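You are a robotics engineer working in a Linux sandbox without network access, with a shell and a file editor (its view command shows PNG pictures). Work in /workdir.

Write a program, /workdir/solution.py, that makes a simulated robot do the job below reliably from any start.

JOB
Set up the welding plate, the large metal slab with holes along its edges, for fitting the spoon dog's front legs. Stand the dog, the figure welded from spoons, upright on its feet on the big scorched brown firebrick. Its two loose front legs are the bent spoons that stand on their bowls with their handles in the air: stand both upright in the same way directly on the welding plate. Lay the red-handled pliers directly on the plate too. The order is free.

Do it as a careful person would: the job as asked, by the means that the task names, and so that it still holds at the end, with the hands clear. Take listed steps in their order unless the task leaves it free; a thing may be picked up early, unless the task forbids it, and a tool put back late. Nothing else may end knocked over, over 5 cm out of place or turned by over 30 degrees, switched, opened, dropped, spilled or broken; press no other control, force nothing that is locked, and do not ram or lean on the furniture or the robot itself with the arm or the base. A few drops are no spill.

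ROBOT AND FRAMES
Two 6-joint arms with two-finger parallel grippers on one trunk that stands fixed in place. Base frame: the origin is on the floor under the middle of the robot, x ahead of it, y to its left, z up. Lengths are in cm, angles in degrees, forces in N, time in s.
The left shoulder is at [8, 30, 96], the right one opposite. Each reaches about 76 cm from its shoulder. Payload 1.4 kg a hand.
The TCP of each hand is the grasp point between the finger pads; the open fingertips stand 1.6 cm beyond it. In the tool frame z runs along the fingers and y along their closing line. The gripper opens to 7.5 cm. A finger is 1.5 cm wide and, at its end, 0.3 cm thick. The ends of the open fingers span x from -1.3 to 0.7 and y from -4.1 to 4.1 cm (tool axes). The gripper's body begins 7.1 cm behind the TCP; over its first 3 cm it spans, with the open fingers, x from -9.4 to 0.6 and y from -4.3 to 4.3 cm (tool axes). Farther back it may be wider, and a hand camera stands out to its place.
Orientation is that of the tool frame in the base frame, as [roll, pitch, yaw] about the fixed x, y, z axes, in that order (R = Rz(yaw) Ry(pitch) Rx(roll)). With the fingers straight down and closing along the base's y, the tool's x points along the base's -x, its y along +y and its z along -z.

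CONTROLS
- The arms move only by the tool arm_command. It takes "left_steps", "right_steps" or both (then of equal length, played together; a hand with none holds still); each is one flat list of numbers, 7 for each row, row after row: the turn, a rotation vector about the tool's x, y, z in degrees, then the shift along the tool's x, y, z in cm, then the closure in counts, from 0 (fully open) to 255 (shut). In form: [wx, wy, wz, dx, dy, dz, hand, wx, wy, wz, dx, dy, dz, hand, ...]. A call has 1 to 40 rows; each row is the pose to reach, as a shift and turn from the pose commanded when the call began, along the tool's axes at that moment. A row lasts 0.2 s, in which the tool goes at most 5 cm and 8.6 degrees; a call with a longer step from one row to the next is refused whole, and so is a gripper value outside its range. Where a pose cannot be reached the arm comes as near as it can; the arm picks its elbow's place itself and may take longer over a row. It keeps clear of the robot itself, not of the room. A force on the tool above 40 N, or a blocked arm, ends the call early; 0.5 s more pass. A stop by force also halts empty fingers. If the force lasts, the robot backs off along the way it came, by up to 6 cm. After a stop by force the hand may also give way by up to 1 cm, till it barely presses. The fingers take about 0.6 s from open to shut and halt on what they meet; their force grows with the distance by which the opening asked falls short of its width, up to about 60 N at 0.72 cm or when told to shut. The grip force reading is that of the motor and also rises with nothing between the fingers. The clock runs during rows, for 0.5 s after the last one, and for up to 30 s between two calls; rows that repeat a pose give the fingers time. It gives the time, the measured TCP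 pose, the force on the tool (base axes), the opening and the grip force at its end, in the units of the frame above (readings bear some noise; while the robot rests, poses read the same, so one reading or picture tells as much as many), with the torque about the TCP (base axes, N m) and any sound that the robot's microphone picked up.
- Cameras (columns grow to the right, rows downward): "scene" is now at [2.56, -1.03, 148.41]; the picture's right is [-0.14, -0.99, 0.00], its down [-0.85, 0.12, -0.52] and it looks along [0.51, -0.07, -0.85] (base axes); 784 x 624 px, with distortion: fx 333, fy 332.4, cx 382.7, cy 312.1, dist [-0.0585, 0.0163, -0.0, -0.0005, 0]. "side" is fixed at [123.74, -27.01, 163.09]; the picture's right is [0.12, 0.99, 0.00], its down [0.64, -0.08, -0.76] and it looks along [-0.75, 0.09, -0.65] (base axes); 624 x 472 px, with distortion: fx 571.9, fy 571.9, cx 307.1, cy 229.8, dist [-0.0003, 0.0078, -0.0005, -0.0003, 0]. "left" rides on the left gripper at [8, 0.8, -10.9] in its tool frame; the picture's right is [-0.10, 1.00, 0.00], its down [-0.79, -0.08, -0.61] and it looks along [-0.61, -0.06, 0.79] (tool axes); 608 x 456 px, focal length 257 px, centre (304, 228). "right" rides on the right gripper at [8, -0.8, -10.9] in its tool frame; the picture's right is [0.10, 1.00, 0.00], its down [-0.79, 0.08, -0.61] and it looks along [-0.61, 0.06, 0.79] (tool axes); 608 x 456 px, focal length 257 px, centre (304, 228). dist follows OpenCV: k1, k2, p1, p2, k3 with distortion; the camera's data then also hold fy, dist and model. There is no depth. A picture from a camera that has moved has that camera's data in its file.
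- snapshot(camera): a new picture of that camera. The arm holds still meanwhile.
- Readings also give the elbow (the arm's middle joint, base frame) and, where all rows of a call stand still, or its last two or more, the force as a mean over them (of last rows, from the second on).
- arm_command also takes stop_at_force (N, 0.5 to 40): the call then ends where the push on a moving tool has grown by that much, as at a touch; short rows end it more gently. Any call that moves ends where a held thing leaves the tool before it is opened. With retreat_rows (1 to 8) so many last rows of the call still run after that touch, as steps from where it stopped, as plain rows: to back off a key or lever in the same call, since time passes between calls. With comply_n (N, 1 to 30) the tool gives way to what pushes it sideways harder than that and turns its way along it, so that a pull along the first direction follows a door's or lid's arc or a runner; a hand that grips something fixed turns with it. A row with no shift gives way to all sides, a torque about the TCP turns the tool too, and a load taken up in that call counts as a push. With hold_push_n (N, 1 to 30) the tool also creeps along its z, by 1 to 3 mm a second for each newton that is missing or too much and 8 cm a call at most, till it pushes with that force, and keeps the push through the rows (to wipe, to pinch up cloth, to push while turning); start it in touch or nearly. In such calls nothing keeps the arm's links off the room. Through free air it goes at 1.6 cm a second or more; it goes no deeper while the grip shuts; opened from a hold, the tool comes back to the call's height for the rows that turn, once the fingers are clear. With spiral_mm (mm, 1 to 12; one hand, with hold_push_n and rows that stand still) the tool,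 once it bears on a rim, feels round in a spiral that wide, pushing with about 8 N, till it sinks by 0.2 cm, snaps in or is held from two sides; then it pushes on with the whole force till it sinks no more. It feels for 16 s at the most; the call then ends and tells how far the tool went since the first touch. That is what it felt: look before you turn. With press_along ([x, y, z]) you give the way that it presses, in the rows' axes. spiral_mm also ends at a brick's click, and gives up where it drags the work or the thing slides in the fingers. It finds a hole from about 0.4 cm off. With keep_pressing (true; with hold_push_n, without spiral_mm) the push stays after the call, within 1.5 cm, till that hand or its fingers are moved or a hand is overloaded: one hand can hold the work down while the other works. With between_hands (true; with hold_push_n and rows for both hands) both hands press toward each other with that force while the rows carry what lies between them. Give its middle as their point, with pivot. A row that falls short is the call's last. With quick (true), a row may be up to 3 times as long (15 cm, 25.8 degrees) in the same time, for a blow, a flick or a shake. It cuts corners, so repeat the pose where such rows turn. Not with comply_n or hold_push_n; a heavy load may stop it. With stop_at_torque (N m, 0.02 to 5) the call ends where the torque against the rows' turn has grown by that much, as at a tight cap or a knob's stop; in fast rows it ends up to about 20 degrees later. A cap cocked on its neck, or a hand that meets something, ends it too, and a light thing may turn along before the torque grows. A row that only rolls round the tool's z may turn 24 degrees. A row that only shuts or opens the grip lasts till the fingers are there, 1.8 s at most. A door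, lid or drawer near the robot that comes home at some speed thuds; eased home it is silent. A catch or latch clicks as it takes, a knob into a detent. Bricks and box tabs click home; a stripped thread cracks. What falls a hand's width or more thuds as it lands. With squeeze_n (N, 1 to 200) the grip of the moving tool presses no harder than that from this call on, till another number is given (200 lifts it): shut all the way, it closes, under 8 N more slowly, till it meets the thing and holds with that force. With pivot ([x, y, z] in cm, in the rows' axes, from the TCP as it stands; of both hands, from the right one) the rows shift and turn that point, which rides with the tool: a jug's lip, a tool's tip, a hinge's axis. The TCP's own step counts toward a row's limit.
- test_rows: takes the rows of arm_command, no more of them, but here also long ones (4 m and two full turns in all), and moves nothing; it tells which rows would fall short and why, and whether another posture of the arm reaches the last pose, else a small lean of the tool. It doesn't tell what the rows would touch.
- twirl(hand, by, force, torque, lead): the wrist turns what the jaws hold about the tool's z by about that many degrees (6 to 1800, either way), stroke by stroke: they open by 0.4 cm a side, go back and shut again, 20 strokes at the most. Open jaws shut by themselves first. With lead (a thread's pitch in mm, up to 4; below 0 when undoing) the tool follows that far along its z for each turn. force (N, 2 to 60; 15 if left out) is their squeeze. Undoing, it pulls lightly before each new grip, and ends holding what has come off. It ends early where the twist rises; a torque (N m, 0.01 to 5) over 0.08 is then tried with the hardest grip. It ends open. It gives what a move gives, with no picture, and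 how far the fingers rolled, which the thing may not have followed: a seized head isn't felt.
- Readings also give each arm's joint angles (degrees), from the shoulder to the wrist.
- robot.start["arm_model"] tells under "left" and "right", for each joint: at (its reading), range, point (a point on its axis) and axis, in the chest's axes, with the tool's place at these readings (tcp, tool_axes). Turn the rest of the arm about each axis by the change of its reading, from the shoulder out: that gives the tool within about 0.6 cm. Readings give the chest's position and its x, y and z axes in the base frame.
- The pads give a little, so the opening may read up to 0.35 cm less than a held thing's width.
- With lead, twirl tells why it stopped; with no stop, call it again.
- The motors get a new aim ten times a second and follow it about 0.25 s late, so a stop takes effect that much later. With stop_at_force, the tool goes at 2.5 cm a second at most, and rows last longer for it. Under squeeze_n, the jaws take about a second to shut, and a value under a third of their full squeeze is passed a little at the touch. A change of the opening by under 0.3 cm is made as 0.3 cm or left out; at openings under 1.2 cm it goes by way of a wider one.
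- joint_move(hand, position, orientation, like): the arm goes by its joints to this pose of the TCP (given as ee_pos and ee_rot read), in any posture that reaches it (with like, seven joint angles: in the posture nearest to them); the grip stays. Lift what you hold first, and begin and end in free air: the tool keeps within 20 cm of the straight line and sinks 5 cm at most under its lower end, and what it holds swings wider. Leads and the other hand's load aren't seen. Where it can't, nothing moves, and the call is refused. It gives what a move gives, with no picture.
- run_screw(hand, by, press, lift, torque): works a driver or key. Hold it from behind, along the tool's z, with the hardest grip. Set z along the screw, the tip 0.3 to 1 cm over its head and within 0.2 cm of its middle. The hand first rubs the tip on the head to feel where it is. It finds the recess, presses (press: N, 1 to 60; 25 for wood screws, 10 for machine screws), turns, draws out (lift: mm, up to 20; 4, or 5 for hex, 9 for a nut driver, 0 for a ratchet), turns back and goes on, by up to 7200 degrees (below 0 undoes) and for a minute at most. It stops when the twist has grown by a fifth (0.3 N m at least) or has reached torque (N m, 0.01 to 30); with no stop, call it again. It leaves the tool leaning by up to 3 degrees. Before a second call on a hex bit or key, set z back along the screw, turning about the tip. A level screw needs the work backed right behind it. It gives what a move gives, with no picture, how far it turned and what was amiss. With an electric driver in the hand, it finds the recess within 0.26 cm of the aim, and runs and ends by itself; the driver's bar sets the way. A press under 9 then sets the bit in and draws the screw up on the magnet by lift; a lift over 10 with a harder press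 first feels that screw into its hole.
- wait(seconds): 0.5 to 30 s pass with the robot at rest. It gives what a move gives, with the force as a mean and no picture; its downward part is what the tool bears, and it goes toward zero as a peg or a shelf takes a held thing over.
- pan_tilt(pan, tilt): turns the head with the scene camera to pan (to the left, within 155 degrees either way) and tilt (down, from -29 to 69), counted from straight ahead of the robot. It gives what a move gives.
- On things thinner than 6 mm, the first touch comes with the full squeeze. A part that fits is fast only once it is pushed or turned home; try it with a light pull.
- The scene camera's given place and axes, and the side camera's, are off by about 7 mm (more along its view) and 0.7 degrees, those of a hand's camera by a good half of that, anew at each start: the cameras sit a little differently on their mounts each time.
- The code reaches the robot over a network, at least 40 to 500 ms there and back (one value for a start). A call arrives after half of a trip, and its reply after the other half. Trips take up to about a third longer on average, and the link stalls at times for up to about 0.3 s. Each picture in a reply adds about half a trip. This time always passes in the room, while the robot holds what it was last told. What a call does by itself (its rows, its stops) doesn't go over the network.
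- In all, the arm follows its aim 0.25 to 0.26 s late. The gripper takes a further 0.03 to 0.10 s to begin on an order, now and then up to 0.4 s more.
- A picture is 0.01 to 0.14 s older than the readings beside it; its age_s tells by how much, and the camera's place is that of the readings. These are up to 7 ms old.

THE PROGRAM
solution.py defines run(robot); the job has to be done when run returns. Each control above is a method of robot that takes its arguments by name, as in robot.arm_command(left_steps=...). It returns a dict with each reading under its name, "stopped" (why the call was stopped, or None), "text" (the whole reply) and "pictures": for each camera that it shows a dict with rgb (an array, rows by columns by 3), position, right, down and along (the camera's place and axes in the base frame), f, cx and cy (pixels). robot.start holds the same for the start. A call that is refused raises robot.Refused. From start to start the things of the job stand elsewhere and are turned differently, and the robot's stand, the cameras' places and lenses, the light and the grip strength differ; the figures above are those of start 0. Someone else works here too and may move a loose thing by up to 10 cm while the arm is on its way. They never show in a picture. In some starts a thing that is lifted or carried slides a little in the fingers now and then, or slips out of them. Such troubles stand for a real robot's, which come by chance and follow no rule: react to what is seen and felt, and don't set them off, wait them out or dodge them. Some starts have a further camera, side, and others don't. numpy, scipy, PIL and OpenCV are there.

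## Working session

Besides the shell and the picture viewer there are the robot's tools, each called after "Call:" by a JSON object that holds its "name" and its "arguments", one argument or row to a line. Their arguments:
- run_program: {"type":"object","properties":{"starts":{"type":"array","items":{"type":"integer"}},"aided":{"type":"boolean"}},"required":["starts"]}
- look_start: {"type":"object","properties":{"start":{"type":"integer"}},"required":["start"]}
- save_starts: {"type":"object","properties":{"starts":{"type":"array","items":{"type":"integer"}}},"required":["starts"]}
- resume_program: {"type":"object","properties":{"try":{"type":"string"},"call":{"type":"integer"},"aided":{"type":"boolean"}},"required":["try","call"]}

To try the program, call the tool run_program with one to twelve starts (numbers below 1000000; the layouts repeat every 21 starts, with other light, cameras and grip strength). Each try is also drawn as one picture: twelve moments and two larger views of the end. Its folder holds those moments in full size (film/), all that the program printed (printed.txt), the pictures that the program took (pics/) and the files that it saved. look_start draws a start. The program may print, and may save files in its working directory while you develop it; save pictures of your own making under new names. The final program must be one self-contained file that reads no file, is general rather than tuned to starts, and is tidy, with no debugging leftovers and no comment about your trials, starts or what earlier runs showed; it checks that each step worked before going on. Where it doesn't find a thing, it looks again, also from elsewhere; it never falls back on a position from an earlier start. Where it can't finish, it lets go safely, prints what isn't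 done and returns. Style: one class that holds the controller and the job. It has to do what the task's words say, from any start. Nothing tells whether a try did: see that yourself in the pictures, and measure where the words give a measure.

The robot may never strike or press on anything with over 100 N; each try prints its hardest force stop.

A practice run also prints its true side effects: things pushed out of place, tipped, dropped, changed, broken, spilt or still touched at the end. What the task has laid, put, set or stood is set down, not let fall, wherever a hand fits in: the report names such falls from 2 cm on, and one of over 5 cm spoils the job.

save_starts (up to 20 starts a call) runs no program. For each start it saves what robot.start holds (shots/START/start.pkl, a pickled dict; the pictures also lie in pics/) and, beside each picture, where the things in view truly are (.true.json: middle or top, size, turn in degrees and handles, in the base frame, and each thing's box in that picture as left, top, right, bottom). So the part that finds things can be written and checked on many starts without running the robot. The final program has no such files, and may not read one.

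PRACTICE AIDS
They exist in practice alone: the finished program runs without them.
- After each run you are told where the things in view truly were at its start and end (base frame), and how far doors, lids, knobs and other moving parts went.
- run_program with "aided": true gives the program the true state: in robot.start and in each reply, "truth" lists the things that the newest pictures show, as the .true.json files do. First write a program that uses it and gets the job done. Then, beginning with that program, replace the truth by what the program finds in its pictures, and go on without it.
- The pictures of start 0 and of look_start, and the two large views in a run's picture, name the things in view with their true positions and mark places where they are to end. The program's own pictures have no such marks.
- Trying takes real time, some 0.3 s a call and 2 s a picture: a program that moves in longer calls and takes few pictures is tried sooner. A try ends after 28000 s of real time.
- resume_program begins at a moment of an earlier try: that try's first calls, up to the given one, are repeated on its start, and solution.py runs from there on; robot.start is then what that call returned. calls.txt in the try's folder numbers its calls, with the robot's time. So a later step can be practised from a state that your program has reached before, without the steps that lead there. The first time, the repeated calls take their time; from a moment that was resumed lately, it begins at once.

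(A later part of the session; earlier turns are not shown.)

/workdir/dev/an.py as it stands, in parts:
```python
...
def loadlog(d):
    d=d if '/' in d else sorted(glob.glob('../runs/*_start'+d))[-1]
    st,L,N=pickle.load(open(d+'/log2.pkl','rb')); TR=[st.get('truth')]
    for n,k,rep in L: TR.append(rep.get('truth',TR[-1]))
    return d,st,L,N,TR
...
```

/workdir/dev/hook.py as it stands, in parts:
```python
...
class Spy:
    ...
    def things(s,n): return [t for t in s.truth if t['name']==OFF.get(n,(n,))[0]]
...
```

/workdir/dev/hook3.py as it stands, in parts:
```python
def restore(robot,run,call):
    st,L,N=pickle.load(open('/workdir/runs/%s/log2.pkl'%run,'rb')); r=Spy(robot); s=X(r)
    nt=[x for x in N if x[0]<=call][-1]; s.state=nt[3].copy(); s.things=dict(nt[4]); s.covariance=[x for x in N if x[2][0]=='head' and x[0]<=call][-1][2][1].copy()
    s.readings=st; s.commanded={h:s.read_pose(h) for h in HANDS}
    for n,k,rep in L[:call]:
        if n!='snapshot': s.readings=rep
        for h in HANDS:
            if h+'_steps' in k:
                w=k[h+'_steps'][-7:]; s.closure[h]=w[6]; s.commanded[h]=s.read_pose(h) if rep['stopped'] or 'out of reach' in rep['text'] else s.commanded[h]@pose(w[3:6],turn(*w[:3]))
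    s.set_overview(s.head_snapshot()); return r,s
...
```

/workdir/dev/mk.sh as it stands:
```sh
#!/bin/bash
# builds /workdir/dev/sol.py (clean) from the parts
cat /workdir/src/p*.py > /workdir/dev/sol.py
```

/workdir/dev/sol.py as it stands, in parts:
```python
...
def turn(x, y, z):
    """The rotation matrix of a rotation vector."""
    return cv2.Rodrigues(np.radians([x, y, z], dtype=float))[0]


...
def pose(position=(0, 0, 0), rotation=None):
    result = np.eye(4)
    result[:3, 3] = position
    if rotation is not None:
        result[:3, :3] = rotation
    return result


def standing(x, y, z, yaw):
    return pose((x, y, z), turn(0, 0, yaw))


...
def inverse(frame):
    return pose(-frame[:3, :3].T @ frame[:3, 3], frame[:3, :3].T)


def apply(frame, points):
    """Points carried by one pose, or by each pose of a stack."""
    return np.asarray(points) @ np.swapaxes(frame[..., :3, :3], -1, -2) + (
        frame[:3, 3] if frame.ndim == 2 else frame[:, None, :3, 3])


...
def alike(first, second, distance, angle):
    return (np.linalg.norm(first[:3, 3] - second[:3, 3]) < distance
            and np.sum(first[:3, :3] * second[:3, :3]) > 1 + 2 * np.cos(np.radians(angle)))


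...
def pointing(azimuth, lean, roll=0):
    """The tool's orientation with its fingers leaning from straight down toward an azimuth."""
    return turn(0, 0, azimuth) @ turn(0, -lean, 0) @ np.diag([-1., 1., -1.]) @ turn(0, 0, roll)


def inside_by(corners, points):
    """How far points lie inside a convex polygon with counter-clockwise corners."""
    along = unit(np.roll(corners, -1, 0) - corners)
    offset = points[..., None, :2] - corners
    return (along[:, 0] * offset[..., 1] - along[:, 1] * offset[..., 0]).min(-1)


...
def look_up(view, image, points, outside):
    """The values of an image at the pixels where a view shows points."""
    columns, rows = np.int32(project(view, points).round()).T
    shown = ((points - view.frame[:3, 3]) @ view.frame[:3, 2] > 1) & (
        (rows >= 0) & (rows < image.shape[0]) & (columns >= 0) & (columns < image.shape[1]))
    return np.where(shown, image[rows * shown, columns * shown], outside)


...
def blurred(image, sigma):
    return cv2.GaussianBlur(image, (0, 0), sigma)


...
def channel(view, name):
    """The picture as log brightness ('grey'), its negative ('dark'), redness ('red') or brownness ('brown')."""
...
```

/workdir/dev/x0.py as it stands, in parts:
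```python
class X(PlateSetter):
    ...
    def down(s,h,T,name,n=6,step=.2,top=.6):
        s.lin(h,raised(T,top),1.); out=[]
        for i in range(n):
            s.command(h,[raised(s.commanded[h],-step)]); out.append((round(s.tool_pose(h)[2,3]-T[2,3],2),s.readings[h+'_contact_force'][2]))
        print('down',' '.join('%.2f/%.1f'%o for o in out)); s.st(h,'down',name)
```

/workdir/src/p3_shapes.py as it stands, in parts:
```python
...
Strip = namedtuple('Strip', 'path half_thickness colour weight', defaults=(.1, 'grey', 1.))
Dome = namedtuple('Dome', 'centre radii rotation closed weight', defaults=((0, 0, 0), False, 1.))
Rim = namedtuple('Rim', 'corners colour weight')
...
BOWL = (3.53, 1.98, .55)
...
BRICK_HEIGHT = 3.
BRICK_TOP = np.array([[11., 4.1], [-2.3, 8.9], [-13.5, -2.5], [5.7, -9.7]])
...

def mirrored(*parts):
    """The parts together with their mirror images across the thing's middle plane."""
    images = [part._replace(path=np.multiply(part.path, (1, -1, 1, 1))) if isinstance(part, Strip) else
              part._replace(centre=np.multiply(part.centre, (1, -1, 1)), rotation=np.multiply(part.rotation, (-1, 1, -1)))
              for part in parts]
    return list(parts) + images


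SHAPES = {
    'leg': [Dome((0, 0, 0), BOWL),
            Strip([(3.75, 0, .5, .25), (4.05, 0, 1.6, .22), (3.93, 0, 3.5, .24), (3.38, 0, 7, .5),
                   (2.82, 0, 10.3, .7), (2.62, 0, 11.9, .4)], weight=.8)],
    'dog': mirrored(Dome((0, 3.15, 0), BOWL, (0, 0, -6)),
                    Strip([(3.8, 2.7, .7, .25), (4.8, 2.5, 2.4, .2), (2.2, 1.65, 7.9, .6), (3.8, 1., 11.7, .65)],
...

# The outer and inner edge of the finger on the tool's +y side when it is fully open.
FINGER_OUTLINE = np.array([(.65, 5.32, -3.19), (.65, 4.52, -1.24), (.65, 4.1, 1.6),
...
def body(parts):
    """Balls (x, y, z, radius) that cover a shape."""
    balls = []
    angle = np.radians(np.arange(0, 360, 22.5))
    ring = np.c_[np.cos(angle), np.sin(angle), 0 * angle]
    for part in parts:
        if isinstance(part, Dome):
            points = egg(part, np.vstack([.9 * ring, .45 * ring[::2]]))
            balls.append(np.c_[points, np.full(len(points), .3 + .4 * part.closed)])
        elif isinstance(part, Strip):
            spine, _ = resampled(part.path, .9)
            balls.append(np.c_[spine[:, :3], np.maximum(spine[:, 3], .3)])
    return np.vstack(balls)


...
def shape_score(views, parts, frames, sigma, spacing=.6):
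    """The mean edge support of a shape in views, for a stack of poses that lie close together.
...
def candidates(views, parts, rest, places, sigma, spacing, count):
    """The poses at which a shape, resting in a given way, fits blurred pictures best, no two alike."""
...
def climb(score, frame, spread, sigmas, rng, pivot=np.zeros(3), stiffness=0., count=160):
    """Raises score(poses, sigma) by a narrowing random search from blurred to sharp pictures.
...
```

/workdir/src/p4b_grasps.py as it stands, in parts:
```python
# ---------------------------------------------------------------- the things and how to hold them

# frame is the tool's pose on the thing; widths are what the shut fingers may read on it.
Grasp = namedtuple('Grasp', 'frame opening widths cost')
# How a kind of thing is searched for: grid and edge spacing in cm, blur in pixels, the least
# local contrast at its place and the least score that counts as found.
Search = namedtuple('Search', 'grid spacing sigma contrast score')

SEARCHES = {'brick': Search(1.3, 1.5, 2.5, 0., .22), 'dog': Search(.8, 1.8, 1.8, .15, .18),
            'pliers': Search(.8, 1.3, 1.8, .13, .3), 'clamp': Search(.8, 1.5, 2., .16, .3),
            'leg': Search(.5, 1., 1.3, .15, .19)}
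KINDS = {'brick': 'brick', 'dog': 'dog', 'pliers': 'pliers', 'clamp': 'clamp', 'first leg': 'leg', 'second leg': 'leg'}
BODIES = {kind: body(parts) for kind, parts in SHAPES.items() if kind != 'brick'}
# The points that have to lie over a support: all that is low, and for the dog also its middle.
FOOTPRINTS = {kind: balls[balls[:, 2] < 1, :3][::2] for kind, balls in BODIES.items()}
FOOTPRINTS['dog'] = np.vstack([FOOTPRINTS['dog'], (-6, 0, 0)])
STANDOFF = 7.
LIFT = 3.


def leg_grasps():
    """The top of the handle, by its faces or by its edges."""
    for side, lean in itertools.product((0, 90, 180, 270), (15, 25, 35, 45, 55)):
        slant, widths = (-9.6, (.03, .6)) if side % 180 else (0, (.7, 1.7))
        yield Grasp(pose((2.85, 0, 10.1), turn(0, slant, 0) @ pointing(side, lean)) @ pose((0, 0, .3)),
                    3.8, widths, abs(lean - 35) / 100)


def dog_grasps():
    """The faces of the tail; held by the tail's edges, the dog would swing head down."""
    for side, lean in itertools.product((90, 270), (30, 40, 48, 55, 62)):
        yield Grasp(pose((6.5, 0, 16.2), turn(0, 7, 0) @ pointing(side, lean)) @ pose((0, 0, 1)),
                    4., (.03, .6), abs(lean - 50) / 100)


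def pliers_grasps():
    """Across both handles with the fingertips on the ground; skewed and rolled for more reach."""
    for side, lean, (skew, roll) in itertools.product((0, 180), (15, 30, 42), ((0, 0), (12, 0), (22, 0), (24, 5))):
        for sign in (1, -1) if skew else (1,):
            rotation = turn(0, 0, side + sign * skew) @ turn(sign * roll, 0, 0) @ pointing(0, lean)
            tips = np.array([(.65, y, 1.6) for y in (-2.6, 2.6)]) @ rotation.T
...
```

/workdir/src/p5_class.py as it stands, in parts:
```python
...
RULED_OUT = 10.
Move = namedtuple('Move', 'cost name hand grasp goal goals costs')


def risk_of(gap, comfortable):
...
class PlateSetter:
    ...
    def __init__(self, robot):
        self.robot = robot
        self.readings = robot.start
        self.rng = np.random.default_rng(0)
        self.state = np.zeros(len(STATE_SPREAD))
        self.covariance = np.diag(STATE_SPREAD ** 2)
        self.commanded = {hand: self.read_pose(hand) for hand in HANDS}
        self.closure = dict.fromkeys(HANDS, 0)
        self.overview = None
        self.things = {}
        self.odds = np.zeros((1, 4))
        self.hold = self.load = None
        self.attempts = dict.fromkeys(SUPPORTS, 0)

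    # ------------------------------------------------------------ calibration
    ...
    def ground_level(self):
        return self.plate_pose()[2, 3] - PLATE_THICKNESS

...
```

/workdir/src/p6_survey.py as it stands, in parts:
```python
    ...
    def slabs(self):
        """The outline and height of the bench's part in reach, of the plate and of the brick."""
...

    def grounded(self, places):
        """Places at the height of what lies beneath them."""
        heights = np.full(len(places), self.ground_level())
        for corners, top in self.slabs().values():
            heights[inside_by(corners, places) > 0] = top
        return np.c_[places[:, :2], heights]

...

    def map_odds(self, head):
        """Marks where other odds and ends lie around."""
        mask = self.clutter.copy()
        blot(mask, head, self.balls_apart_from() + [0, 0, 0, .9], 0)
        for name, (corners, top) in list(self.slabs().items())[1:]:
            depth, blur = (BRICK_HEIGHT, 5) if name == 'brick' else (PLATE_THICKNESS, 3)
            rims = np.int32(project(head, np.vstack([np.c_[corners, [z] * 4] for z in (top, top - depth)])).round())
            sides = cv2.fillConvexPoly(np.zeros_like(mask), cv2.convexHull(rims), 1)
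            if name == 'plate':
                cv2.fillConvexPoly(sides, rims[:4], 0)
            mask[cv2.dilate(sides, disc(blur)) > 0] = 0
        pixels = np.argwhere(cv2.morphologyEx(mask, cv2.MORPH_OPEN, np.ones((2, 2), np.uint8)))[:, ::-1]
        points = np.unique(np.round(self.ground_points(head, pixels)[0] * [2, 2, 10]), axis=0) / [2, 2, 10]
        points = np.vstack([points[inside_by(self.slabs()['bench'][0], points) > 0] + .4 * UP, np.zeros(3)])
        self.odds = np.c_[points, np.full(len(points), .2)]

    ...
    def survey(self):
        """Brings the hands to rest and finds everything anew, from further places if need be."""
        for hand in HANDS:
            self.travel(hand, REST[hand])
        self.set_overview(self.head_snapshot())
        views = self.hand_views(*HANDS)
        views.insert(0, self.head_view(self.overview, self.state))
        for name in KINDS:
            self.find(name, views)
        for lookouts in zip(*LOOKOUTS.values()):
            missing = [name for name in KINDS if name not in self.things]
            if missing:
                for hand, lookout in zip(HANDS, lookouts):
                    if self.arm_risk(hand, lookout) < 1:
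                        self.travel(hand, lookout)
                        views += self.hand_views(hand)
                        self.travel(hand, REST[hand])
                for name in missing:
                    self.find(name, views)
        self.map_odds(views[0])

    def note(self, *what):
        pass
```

View /workdir/start0/pics/000_side.png

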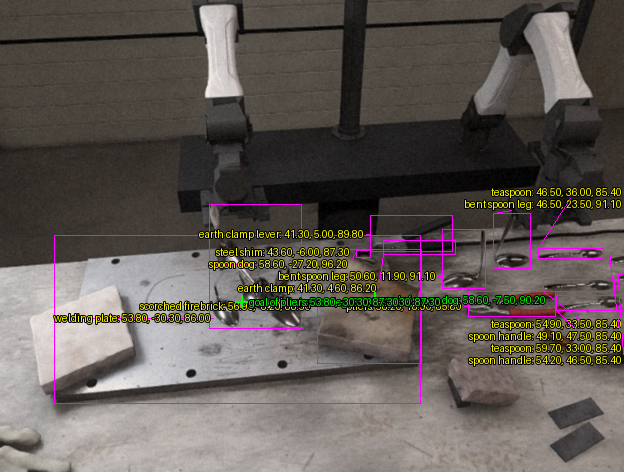

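```bash
cd /workdir && cat dev/rp.py dev/tr.py dev/r1.py dev/f1.py | cut -c1-260; ls runs | tail -20; ls runs/013_start3 runs/013_start3/film | head -30
```

```text
from an import *
class Rep:
    def __init__(s,d):
        s.d,s.st,s.L,s.N,s.TR=loadlog(d)
    def ctl(s,n):
        """controller as it was at the first note at or after call n"""
        nt=next((x for x in s.N if x[0]>=n),s.N[-1]); j=PlateSetter(Fake(s.st)); j.state=nt[3].copy(); j.things=dict(nt[4]); j.load=nt[5]
        j.covariance=[x for x in s.N if x[2][0]=='head' and x[0]<=max(n,5)][-1][2][1].copy()
        for name,k,rep in s.L[:n]:
            if name!='snapshot': j.readings=rep
            for h in HANDS:
                if h+'_steps' in k: j.closure[h]=k[h+'_steps'][-1]
        return j
    def pic(s,n):
        name,k,rep=s.L[n-1]; c=k['camera']; p=dict(rep['pictures'][c]); p['rgb']=cv2.imread([f for f in sorted(glob.glob(s.d+'/pics/*.png')) if '/000_' not in f][s.snaps(1,n).index(n)])[...,::-1].copy(); return c,p
    def view(s,n,j=None):
        j=j or s.ctl(n); c,p=s.pic(n); j.robot.next={'pictures':{c:p}}
        if c=='scene': return j.head_view(j.head_snapshot(),j.state)
        raw=make_view(p); j.mask_gripper(c,raw); rd=raw.frame@inverse(CAMERA_IN_TOOL[c])
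        return raw._replace(frame=nudge(rd,joint_effect(c,rd)@j.state[JOINTS[c]]+j.state[SLACK[c]])@j.camera_mount(c,j.state))
    def snaps(s,a,b): return [n for n in range(a,b+1) if s.L[n-1][0]=='snapshot']
    def note(s,k,n): return next(x for x in s.N if x[0]>=n and x[2][0]==k)
    def true(s,n,kind,j):
        E=inverse(est2true(j.state,s.TR)); return [E@F for F in true_frames(s.TR[n],kind)]
def over(v,items,crop=None,k=2):
    im=cv2.resize(v.rgb,None,fx=k,fy=k,interpolation=cv2.INTER_CUBIC); hid=cv2.resize(v.hidden,None,fx=k,fy=k)>0; im[hid,2]=np.minimum(im[hid,2],200)+55; P=[]
    for kind,F,col in items:
        eye=apply(inverse(F),v.frame[:3,3]); e=outline(SHAPES[kind],eye,np.linalg.norm(eye)/v.focal[0],.4); px=(project(v,apply(F,e.points))+.5)*k-.5; P.append(px)
        for p in px: cv2.circle(im,(int(round(p[0])),int(round(p[1]))),1,col,-1)
    if crop:
        P=np.vstack(P); lo=np.clip(P.min(0)-crop*k,0,np.array(im.shape[1::-1])-20).astype(int); hi=np.maximum(P.max(0)+crop*k,20).astype(int); im=im[lo[1]:hi[1],lo[0]:hi[0]]
    return im
G_,R_,Y_=(0,255,0),(255,0,0),(255,255,0)
from an import *
def trace(d,a,b,hand,kind):
    d,st,L,N,TR=loadlog(d)
    for n in range(a,b+1):
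        name,k,rep=L[n-1]
        if name=='snapshot': continue
        ts=get(TR[n],OFF[kind][0]); p=np.array(rep[hand+'_ee_pos']); t=min(ts,key=lambda t:np.linalg.norm(p-t['centre'])) if ts else None
        print(n,'t%.1f'%rep['time_s'],'rows',len(k.get(hand+'_steps',[]))//7,p,'w',rep[hand+'_gripper_width'],'g',rep[hand+'_gripper_force'],'Fz',rep[hand+'_contact_force'][2],t and (t['centre'],t['yaw'],t['tilt'],t['foot_top_z'][0]),(rep['stopped'] or '')[:40
if __name__=='__main__': trace(sys.argv[1],int(sys.argv[2]),int(sys.argv[3]),sys.argv[4],sys.argv[5])
import sys,pickle,time,glob
from util import show,truth,get,start
from sol import *
from t2 import draw,tile,true_frames,in_est
np.set_printoptions(precision=2,suppress=True,linewidth=200)
class Fake:
    def __init__(s,st): s.start=st
    def snapshot(s,camera): return s.next
def shots(d):
    """yields (j, camera) with j's readings set as at that snapshot"""
    st,L=pickle.load(open(d+'/log.pkl','rb')); r=Fake(st); j=PlateSetter(r); j.truth=st.get('truth')
    for n,k,rep in L:
        if 'truth' in rep: j.truth=rep['truth']
        if n=='snapshot':
            r.next=rep; yield j,k['camera']
        else:
            j.readings=rep
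            for h in HANDS:
                if h+'_steps' in k: j.closure[h]=k[h+'_steps'][-1]
RUNS=sorted(glob.glob('../runs/011_*'))
if __name__=='__main__':
    ims=[]
    for d in RUNS:
        j,c=next(shots(d)); raw=j.head_snapshot(); px=j.find_holes(raw); ok=j.locate_plate(raw)
        im=raw.rgb.copy(); im[raw.hidden>0,1]=np.minimum(im[raw.hidden>0,1],190)+60
        for p in px: cv2.circle(im,tuple(map(int,p)),7,(255,0,0),1)
        ims.append(im[130:420,110:710]); print(d,len(px),ok)
    show(tile(ims[:6],1200))
from r1 import *
def load():
    for D in pickle.load(open('surv.pkl','rb')):
        j=PlateSetter(Fake(D['readings'])); j.state=D['state']; j.covariance=D['cov']; j.set_overview(View(*D['raw']))
        V=[View(*v) for c,v in D['V']]; yield j,[j.head_view(j.overview,j.state),V[-2],V[-1]],D['T'],D['s']
if __name__=='__main__':
  for j,views,T,s in load():
    x,y=np.meshgrid(np.arange(33,76,.7),np.arange(-55,48,.7)); P=np.c_[x.ravel(),y.ravel(),np.zeros(x.size)]
    P[:,2]=j.plate_pose()[2,3]-2*(inside_by(j.plate_corners(),P)<0)
    for n in SHAPES:
        t=time.time(); C=candidates(views[0],SHAPES[n],P,range(0,360,12),16); t1=time.time()-t
        R=[climb(lambda f,sg:shape_score(views,SHAPES[n],f,sg),F,[0,0,6,.5,.5,0],(1.6,1.),j.rng,count=60)+(i,) for i,F in enumerate(C)]
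        R.sort(key=lambda r:-r[0]); out=[]; seen=[]
        for sc,F,i in R:
            if any(alike(F,o,1,15) for o in seen): continue
            seen.append(F); k=[q for q,G in enumerate(T[n]) if alike(F,G,1.5,15)]
            out.append('%.2f%s'%(sc,'*%d(%.1f,%.0f)'%(i,np.linalg.norm((F-T[n][k[0]])[:2,3]),twist_between(F,T[n][k[0]])[2]) if k else '[%d,%d]'%tuple(F[:2,3])))
        print(s[-4:],n,'%.1f %.1f'%(t1,time.time()-t-t1),' '.join(out[:5 if n=='leg' else 3]))
005_start0
006_start0
007_start0
008_start4
009_start4
011_start1
011_start11
011_start12
011_start20
011_start27
011_start9
012_start0
012_start4
013_start0
013_start1
013_start3
013_start4
013_start5
013_start6
014_start4
runs/013_start3:
calls.txt
film
film.png
log2.pkl
pics
printed.txt
solution.py

runs/013_start3/film:
00_0s.png
01_20s.png
02_66s.png
03_86s.png
04_120s.png
05_149s.png
06_186s.png
07_216s.png
08_249s.png
09_290s.png
10_334s.png
11_368s.png
```

```bash
cd /workdir/dev && export OMP_NUM_THREADS=1 OPENBLAS_NUM_THREADS=1 && ./mk.sh && cp -r ../src ../src_ctx3 && python - <<'E'
from an import *
for d in ['0','1','3','4','5','6']:
    d='../runs/013_start'+d
    d,st,L,N,TR=loadlog(d)
    for i,(n,k,rep) in enumerate(L):
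        if rep.get('stopped') or 'out of reach' in rep.get('text',''): print(d[-7:],i+1,rep.get('stopped'),'|',rep['text'][:260].replace('\n',' / '))
print([ (t['name']) for t in TR[0]])
print([t for t in TR[0] if 'plier' in t['name']])
E
cat t2.py | head -30 | cut -c1-250; cat f6.py | cut -c1-250
```

```text
_start0 119 None | time_s: 247.3 / left_ee_pos: [35.03, 36.75, 109.09] / left_ee_rot: [-175.6, 31.1, 160.2] / left_contact_force: [2.5, 0.9, 0.9] / left_wrist_torque: [0.01, -0.02, 0.07] / left_gripper_width: 3.64 / left_gripper_force: 0.1 / left_joint angles: [-21.0, -2.5, 0.0, 82.7, 78.1, 6
_start4 173 stopped in row 6 (left hand): the held thing left the tool; the commanded pose is now the measured one | time_s: 330.1 / left_ee_pos: [63.33, 18.91, 90.43] / left_ee_rot: [169.8, 43.5, 106.4] / left_contact_force: [0.3, 0.5, 0.1] / left_wrist_torque: [0.03, 0.01, 0.01] / left_gripper_width: 0.0 / left_gripper_force: 42.1 / left_joint angles: [4.6, 54.5, 0.0, 48.3, 47.5, 55.3, 
_start5 118 None | time_s: 226.7 / left_ee_pos: [35.86, 36.84, 109.17] / left_ee_rot: [179.7, 31.2, 153.7] / left_contact_force: [1.5, 1.3, 0.4] / left_wrist_torque: [0.01, -0.02, 0.03] / left_gripper_width: 3.64 / left_gripper_force: 0.0 / left_joint angles: [-19.3, -2.3, 0.0, 82.4, 76.6, 68
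_start6 178 stopped in row 9 (left hand): the held thing left the tool; the commanded pose is now the measured one | time_s: 349.4 / left_ee_pos: [55.54, 17.2, 95.25] / left_ee_rot: [173.6, 41.5, 107.1] / left_contact_force: [-1.0, -0.2, -0.7] / left_wrist_torque: [0.01, 0.02, 0.0] / left_gripper_width: 0.0 / left_gripper_force: 44.2 / left_joint angles: [7.5, 35.6, 0.0, 68.8, 48.8, 56.4,
['spoon dog', 'scorched firebrick', 'bent spoon leg', 'welding plate', 'bent spoon leg', 'pliers', 'teaspoon', 'earth clamp', 'earth clamp lever', 'teaspoon', 'spoon handle', 'teaspoon', 'steel shim', 'spoon handle', 'top bench drawer', 'spoon handle offcut']
[{'name': 'pliers', 'centre': [58.2, 23.9, 85.8], 'size': [17.3, 4.0, 1.6], 'yaw': -90.0, 'tilt': 1, 'foot_top_z': [84.8, 86.7], 'handles': [[59.0, 27.9, 85.7]]}]
from t1 import *
import os
def draw(view,name,frame,scale=3,pad=15,parts=None):
    eye=apply(inverse(frame),view.frame[:3,3]); e=outline(parts or SHAPES[name],eye,1.0*np.linalg.norm(eye)/view.focal[0],.3)
    px=project(view,apply(frame,e.points)); lo=np.maximum(px.min(0)-pad,0).astype(int); hi=np.minimum(px.max(0)+pad,view.rgb.shape[1::-1]).astype(int)
    if (hi-lo).min()<5: return np.zeros((10,10,3),np.uint8)
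    im=cv2.resize(view.rgb[lo[1]:hi[1],lo[0]:hi[0]],None,fx=scale,fy=scale,interpolation=cv2.INTER_CUBIC)
    for p in (px-lo+.5)*scale-.5: cv2.circle(im,(int(round(p[0])),int(round(p[1]))),1,(0,255,0),-1)
    return im
def tile(ims,W=1800,H=None):
    if H: ims=[cv2.resize(i,None,fx=min(H/i.shape[0],2*H/i.shape[1]),fy=min(H/i.shape[0],2*H/i.shape[1]),interpolation=cv2.INTER_AREA) for i in ims]
    rows=[[]]
    for i in ims:
        if sum(a.shape[1] for a in rows[-1])+i.shape[1]>W: rows.append([])
        rows[-1].append(i)
    out=[]
    for r in rows:
        h=max(a.shape[0] for a in r); r=np.hstack([np.pad(a,((0,h-a.shape[0]),(0,0),(0,0))) for a in r]); out.append(np.pad(r,((0,0),(0,W-r.shape[1]),(0,0))))
    return np.vstack(out)
OFF={'leg':('bent spoon leg',(-.45,0)),'dog':('spoon dog',(5,0)),'pliers':('pliers',(0,1.)),'brick':('scorched firebrick',(1.7,.7))}
def true_frames(T,name):
    n,o=OFF[name]
    return [standing(*t['centre'][:2],round(t['foot_top_z'][0]),t['yaw']+(90 if name=='brick' else 0))@pose((*o,0)) for t in get(T,n)]
def in_est(j,T,F):
    c=get(T,'welding plate')[0]['centre']; return j.plate_pose()@inverse(standing(c[0],c[1],87,0))@F
if __name__=='__main__':
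    D=[]
    for d in['003_start0','004_start0','004_start2','004_start4','004_start8']:
        s=int(d.split('start')[1]); L=pickle.load(open(f'../runs/{d}/log.pkl','rb'))
        if 'last' not in L[0]:
from f1 import *
ims=[]; W=[]
for j,views,T,s in load():
    t=time.time(); out=[]; j.note=lambda *a:out.append('%s %.2f %.1fs'%(a[1][:3],a[2],time.time()-t))
    for n in KINDS: j.find(n,views)
    t1=time.time(); j.map_odds(views[0]); t2=time.time()
    err=[min(np.linalg.norm((F-G)[:2,3])+abs(twist_between(F,G)[2])/10 for G in T.get(KINDS[n],[j.plate_pose()@standing(-12.2,34.9,-2,-90)])) for n,F in j.things.items()]
    print(s[-4:],np.array(err),out,len(j.odds))
    im=np.zeros((60*4,130*4,3),np.uint8)+40; px=lambda p:np.int32(np.c_[(65-p[:,1])*4,(85-p[:,0])*4])
    for c,top in j.slabs().values(): cv2.polylines(im,[px(c)],True,(255,255,255))
    B=np.vstack([j.odds,j.balls_apart_from()]); B=B[np.argsort(B[:,2])]
    col=cv2.applyColorMap(np.uint8(np.clip((B[:,2]-85)*25,0,255))[None],cv2.COLORMAP_JET)[0,:,::-1]
    for p,c in zip(px(B),col): cv2.circle(im,tuple(map(int,p)),1,tuple(map(int,c)),-1)
    ims.append(im); W.append((s,j.things,j.odds))
pickle.dump(W,open('world.pkl','wb'))
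show(tile(ims,1040))
```

```bash
cd /workdir/src && python - <<'E'
import re
p=open('p3_shapes.py').read()
a=p.index("SHAPES = {"); b=p.index("# The outer and inner edge")
new='''LEG_SHAPE = [Dome((0, 0, 0), BOWL),
             Strip([(3.75, 0, .5, .25), (4.05, 0, 1.6, .22), (3.93, 0, 3.5, .24), (3.38, 0, 7, .5),
                    (2.82, 0, 10.3, .7), (2.62, 0, 11.9, .4)], weight=.8)]
DOG_SHAPE = mirrored(
    Dome((0, 3.15, 0), BOWL, (0, 0, -6)),
    Strip([(3.8, 2.7, .7, .25), (4.8, 2.5, 2.4, .2), (2.2, 1.65, 7.9, .6), (3.8, 1., 11.7, .65)], weight=.6),
    Dome((-11.3, 1.95, 14.35), (2.1, 1.4, .5), (-12, 96, 0), True, .4)) + [
    Strip([(2.8, 0, 10.85, .56), (-8., 0, 9.3, .25), (-10., 0, 11.35, .25)], weight=.8),
    Strip([(3.6, 0, 10.7, .3), (4.8, 0, 11.3, .2), (5.9, 0, 13, .28), (6.4, 0, 15.5, .55), (6.75, 0, 18.2, .62)],
          weight=.5),
    Dome((-14.2, 0, 11.3), (3.6, 2.05, 1.), (0, -6, 0), True, .6)]
BRICK_SHAPE = [Rim(np.c_[BRICK_TOP[[2, 3, 0, 1]], [BRICK_HEIGHT] * 4], 'brown', 1.),
               Rim(np.c_[BRICK_TOP[[0, 1, 2, 3, 0]], [BRICK_HEIGHT] * 5], 'grey', .7)]
CLAMP_SHAPE = [Strip([(1., 0, 3.6, 1.), (-7., 0, 7.5, 1.)], .45, 'dark'),
               Strip([(.1, 0, .55, 1.), (-8.9, 0, .6, 1.)], .45, 'dark'),
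               Strip([(1., 0, 3.6, 1.), (7., 0, 3.2, 1.)], .3, weight=.5),
               Rim([(-7.2, .7, 7.6), (-7.2, -.7, 7.6)], 'dark', 2.)]
PLIERS_HINGE = pose((5.3, 0, 0))


def handle_swing(angle):
    """How a handle of the pliers moves when it turns about the hinge."""
    return PLIERS_HINGE @ standing(0, 0, 0, -angle) @ inverse(PLIERS_HINGE)


def pliers_shape(gape):
    """The pliers, opened by an angle."""
    def swung(*points):
        points = np.array(points, float)
        return np.c_[apply(handle_swing(gape / 2), points[:, :3]), points[:, 3:]]

    return [Strip([(3.3, 0, .75, 1.3), (5.5, 0, .75, 1.25), (7.3, 0, .75, .95 + gape / 57), (8.5, 0, .75, .55 + gape / 36)],
                  .45, weight=.5)] + mirrored(
        Strip(swung((1.4, 1.4, .8, .85), (-1.5, 1.88, .8, .62), (-5, 2.1, .8, .56), (-8.5, 2., .8, .56)), .75, 'red'),
        Strip(swung((1.7, 1.3, .8, .4), (3.3, .8, .8, .4)), .4, weight=.4),
        Rim(swung((1.6, .8, .9), (1.6, 2., .9)), 'red', 1.5),
        Rim(swung((-8.7, 2.4, .9), (-8.7, 1.6, .9)), 'red', 1.5))


'''
p=p[:a]+new+p[b:]
a=p.index("def mirrored"); b=p.index("LEG_SHAPE")
p=p[:a]+'''def mirrored(*parts):
    """The parts together with their mirror images across the thing's middle plane."""
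    def image(part):
        if isinstance(part, Strip):
            return part._replace(path=np.multiply(part.path, (1, -1, 1, 1)))
        if isinstance(part, Rim):
            return part._replace(corners=np.multiply(part.corners, (1, -1, 1))[::-1])
        return part._replace(centre=np.multiply(part.centre, (1, -1, 1)), rotation=np.multiply(part.rotation, (-1, 1, -1)))

    return [*parts, *map(image, parts)]


'''+p[b:]
p=p.replace('''    """Balls (x, y, z, radius) that cover a shape."""
    balls = []''','''    """Balls (x, y, z, radius) that cover the domes and strips of a shape."""
    balls = [np.zeros((0, 4))]''')
open('p3_shapes.py','w').write(p)

open('p4b_grasps.py','w').write('''# ---------------------------------------------------------------- the things and how to hold them

# frame is the tool's pose on the thing; widths are what the shut fingers may read on it.
Grasp = namedtuple('Grasp', 'frame opening widths cost')
# How a thing is searched for: grid and edge spacing in cm, blur in pixels, the least
# local contrast at its place and the least score that counts as found.
Search = namedtuple('Search', 'grid spacing sigma contrast score')
# rests are the poses in which the thing can come to lie on level ground, the proper one first.
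Model = namedtuple('Model', 'parts balls search grasps rests')

FINGERTIPS = np.array([(x, y, z) for y in (-.6, .6) for x, z in ((.65, 1.6), (-.31, 1.42))])
STANDOFF = 7.
LIFT = 3.


def leg_grasps():
    """The handle by its faces or, with more room to swing, by its edges."""
    for side, lean in itertools.product((0, 90, 180, 270), (15, 25, 35, 45, 55)):
        slant, widths, cost = (-9.6, (.03, .6), 0) if side % 180 else (0, (.7, 1.7), .3)
        yield Grasp(pose((2.97, 0, 9.4), turn(0, slant, 0) @ pointing(side, lean)) @ pose((0, 0, .3)),
                    3.8, widths, cost + abs(lean - 35) / 100)


def dog_grasps():
    """The faces of the tail; held by the tail's edges, the dog would swing head down."""
    for side, lean in itertools.product((90, 270), (30, 40, 48, 55, 62)):
        yield Grasp(pose((6.46, 0, 15.9), turn(0, 7, 0) @ pointing(side, lean)) @ pose((0, 0, 1)),
                    4., (.03, .6), abs(lean - 50) / 100)


def pliers_grasps(gape):
    """One handle, near the middle of the pliers, with the hand leaning in from that side."""
    for sign, side, lean, roll in itertools.product((1, -1), (0, 180), (-33, -15, 20, 42), (0, 12, 23)):
        rotation = turn(0, 0, -5 * sign) @ turn(-sign * roll, 0, 0) @ pointing(side, lean)
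        yield Grasp(handle_swing(sign * gape / 2) @ pose((-1.4, 1.88 * sign, .8), rotation),
                    2.9, (.8, 2.2), roll / 60 + .2 * (lean > 0))


def make_model(parts, search, grasps=(), fallen=()):
    return Model(parts, body(parts), search, list(grasps), [np.eye(4), *fallen])


LEG = make_model(LEG_SHAPE, Search(.5, 1., 1.3, .15, .19), leg_grasps())
# The forms that each thing may have, the usual one first.
MODELS = {
    'brick': [make_model(BRICK_SHAPE, Search(1.3, 1.5, 2.5, 0., .22))],
    'dog': [make_model(DOG_SHAPE, Search(.8, 1.8, 1.8, .15, .18), dog_grasps())],
    'pliers': [make_model(pliers_shape(gape), Search(.8, 1.3, 1.8, .13, .3), pliers_grasps(gape))
               for gape in (0, 5, 10, 15, 20, 25)],
    'clamp': [make_model(CLAMP_SHAPE, Search(.8, 1.5, 2., .16, .3))],
    'first leg': [LEG],
    'second leg': [LEG],
}


def footprint(model, rest):
    """The points of a resting thing that have to lie over its support: all that is low, and its middle."""
    points = apply(rest, model.balls[:, :3])
    return np.vstack([points[points[:, 2] < 1][::2], (points.min(0) + points.max(0)) / 2])


def grasps_at_rest(model, rest):
    """The grasps that come from above on a resting thing, drawn back till the fingertips clear the ground."""
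    for grasp in model.grasps:
        tool = rest @ grasp.frame
        if tool[2, 2] < -.4:
            back = min(apply(tool, FINGERTIPS)[:, 2].min(), 0) / tool[2, 2]
            if back < 1.7:
                yield grasp._replace(frame=grasp.frame @ pose((0, 0, -back)))


''')

p=open('p5_class.py').read()
p=p.replace("""        self.things = {}
        self.odds""","""        self.things = {}
        self.models = {name: forms[0] for name, forms in MODELS.items()}
        self.unseen = set(MODELS)
        self.dropped = set()
        self.odds""")
open('p5_class.py','w').write(p)

p=open('p6_survey.py').read()
a=p.index("    def grounded"); b=p.index("    def map_odds")
p=p[:a]+'''    def ground_under(self, points):
        """The height of what lies beneath points."""
        heights = self.ground_level()
        for corners, top in self.slabs().values():
            heights = np.where(inside_by(corners, points) > 0, top, heights)
        return heights

    def rest_of(self, name):
        """The one of a thing's resting poses that is nearest to how it lies."""
        return max(self.models[name].rests, key=lambda rest: rest[2, :3] @ self.things[name][2, :3])

    def balls_of(self, name, frame=None):
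        balls = self.models[name].balls
        return np.c_[apply(self.things[name] if frame is None else frame, balls[:, :3]), balls[:, 3]]

    def balls_apart_from(self, name=None):
        return np.vstack([self.balls_of(other) for other in self.things if other != name] + [np.zeros(4)])

    def fit(self, model, views, frame, spread=(0, 0, 6, .6, .6, 0), sigmas=(1.6, 1.), count=60, stiffness=0.):
        """The best fit near a pose; the spread is in base axes."""
        origin = pose(frame[:3, 3])
        rest = inverse(origin) @ frame
        score, found = climb(lambda frames, sigma: shape_score(views, model.parts, frames @ rest, sigma),
                             origin, spread, sigmas, self.rng, stiffness=stiffness, count=count)
        return Fit(score, found @ rest, model)

    def search(self, name, model, rest, views, around=None):
        """The best fit of a resting thing near a pose or anywhere in reach, apart from the other things."""
        head, how = views[0], model.search
        places = np.mgrid[25:80:how.grid, -65:52:how.grid].reshape(2, -1).T
        if around is not None:
            places = places[np.linalg.norm(places - around[:2, 3], axis=1) < 13]
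        places = np.c_[places, self.ground_under(places)][inside_by(self.slabs()['bench'][0], places) > 0]
        grey = channel(head, 'grey')
        contrast = np.sqrt(blurred((blurred(grey, .8) - blurred(grey, 5)) ** 2, head.focal[0] / 65))
        places = places[look_up(head, contrast, places, 0) >= how.contrast]
        taken = cKDTree(self.balls_apart_from(name)[:, :3])
        places = places[taken.query(places)[0] > 1.5]
        starts = candidates(views if model is LEG else [head], model.parts, rest, places,
                            how.sigma, how.spacing, 24 if around is None else 8)
        fits = [self.fit(model, views, start) for start in starts]
        return best_fit(fit for fit in fits if taken.query(fit.frame[:3, 3])[0] > 1.5)

    def find(self, name, views):
        """Finds a thing anew: as it was last seen or nearby, else in any form nearby, else anywhere."""
        model, forms, last = self.models[name], MODELS[name], self.things.get(name)
        needed = model.search.score
        found = best_fit([])
        if last is not None and name not in self.dropped:
            stayed = self.fit(model, views, last)
            found = best_fit([stayed, self.search(name, model, self.rest_of(name), views, last)])
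            if found.score >= .7 * needed and alike(found.frame, last, 1.2, 10):
                needed = 0
        if found.score < needed and last is not None:
            found = best_fit(self.search(name, form, rest, views, last) for form in forms[::2] for rest in form.rests)
        if found.score < needed:
            found = best_fit(self.search(name, form, np.eye(4), views) for form in forms[::3])
        self.note('found', name, found.score, found.frame)
        if found.score < needed:
            self.unseen.add(name)
            return
        found = best_fit(self.fit(form, views, found.frame, (0, 0, 1.5, .2, .2, 0), (1.3, .9), 80) for form in forms)
        self.things[name], self.models[name] = found.frame, found.model
        self.unseen.discard(name)

'''+p[b:]
p=p.replace("""        for name in KINDS:
            self.find(name, views)""","""        for name in MODELS:
            self.find(name, views)""")
p=p.replace("missing = [name for name in KINDS if name not in self.things]","missing = [name for name in MODELS if name in self.unseen]")
open('p6_survey.py','w').write(p)
p=open('p5_class.py').read()
p=p.replace('''Move = namedtuple('Move', 'cost name hand grasp goal goals costs')

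''','''Fit = namedtuple('Fit', 'score frame model')
Move = namedtuple('Move', 'cost name hand grasp goal goals costs')


def best_fit(fits):
    return max(fits, key=lambda fit: fit.score, default=Fit(0, None, None))

''')
open('p5_class.py','w').write(p)
E
sed -n '/^def candidates/,/return chosen/p' p3_shapes.py | head -5; python -V
```

```text
def candidates(views, parts, rest, places, sigma, spacing, count):
    """The poses at which a shape, resting in a given way, fits blurred pictures best, no two alike."""
    found = []
    tiles = np.unique(places[:, :2] // 14, axis=0, return_inverse=True)[1].ravel()
    for tile, yaw in itertools.product(np.unique(tiles), range(0, 360, 12)):
Python 3.13.15
```

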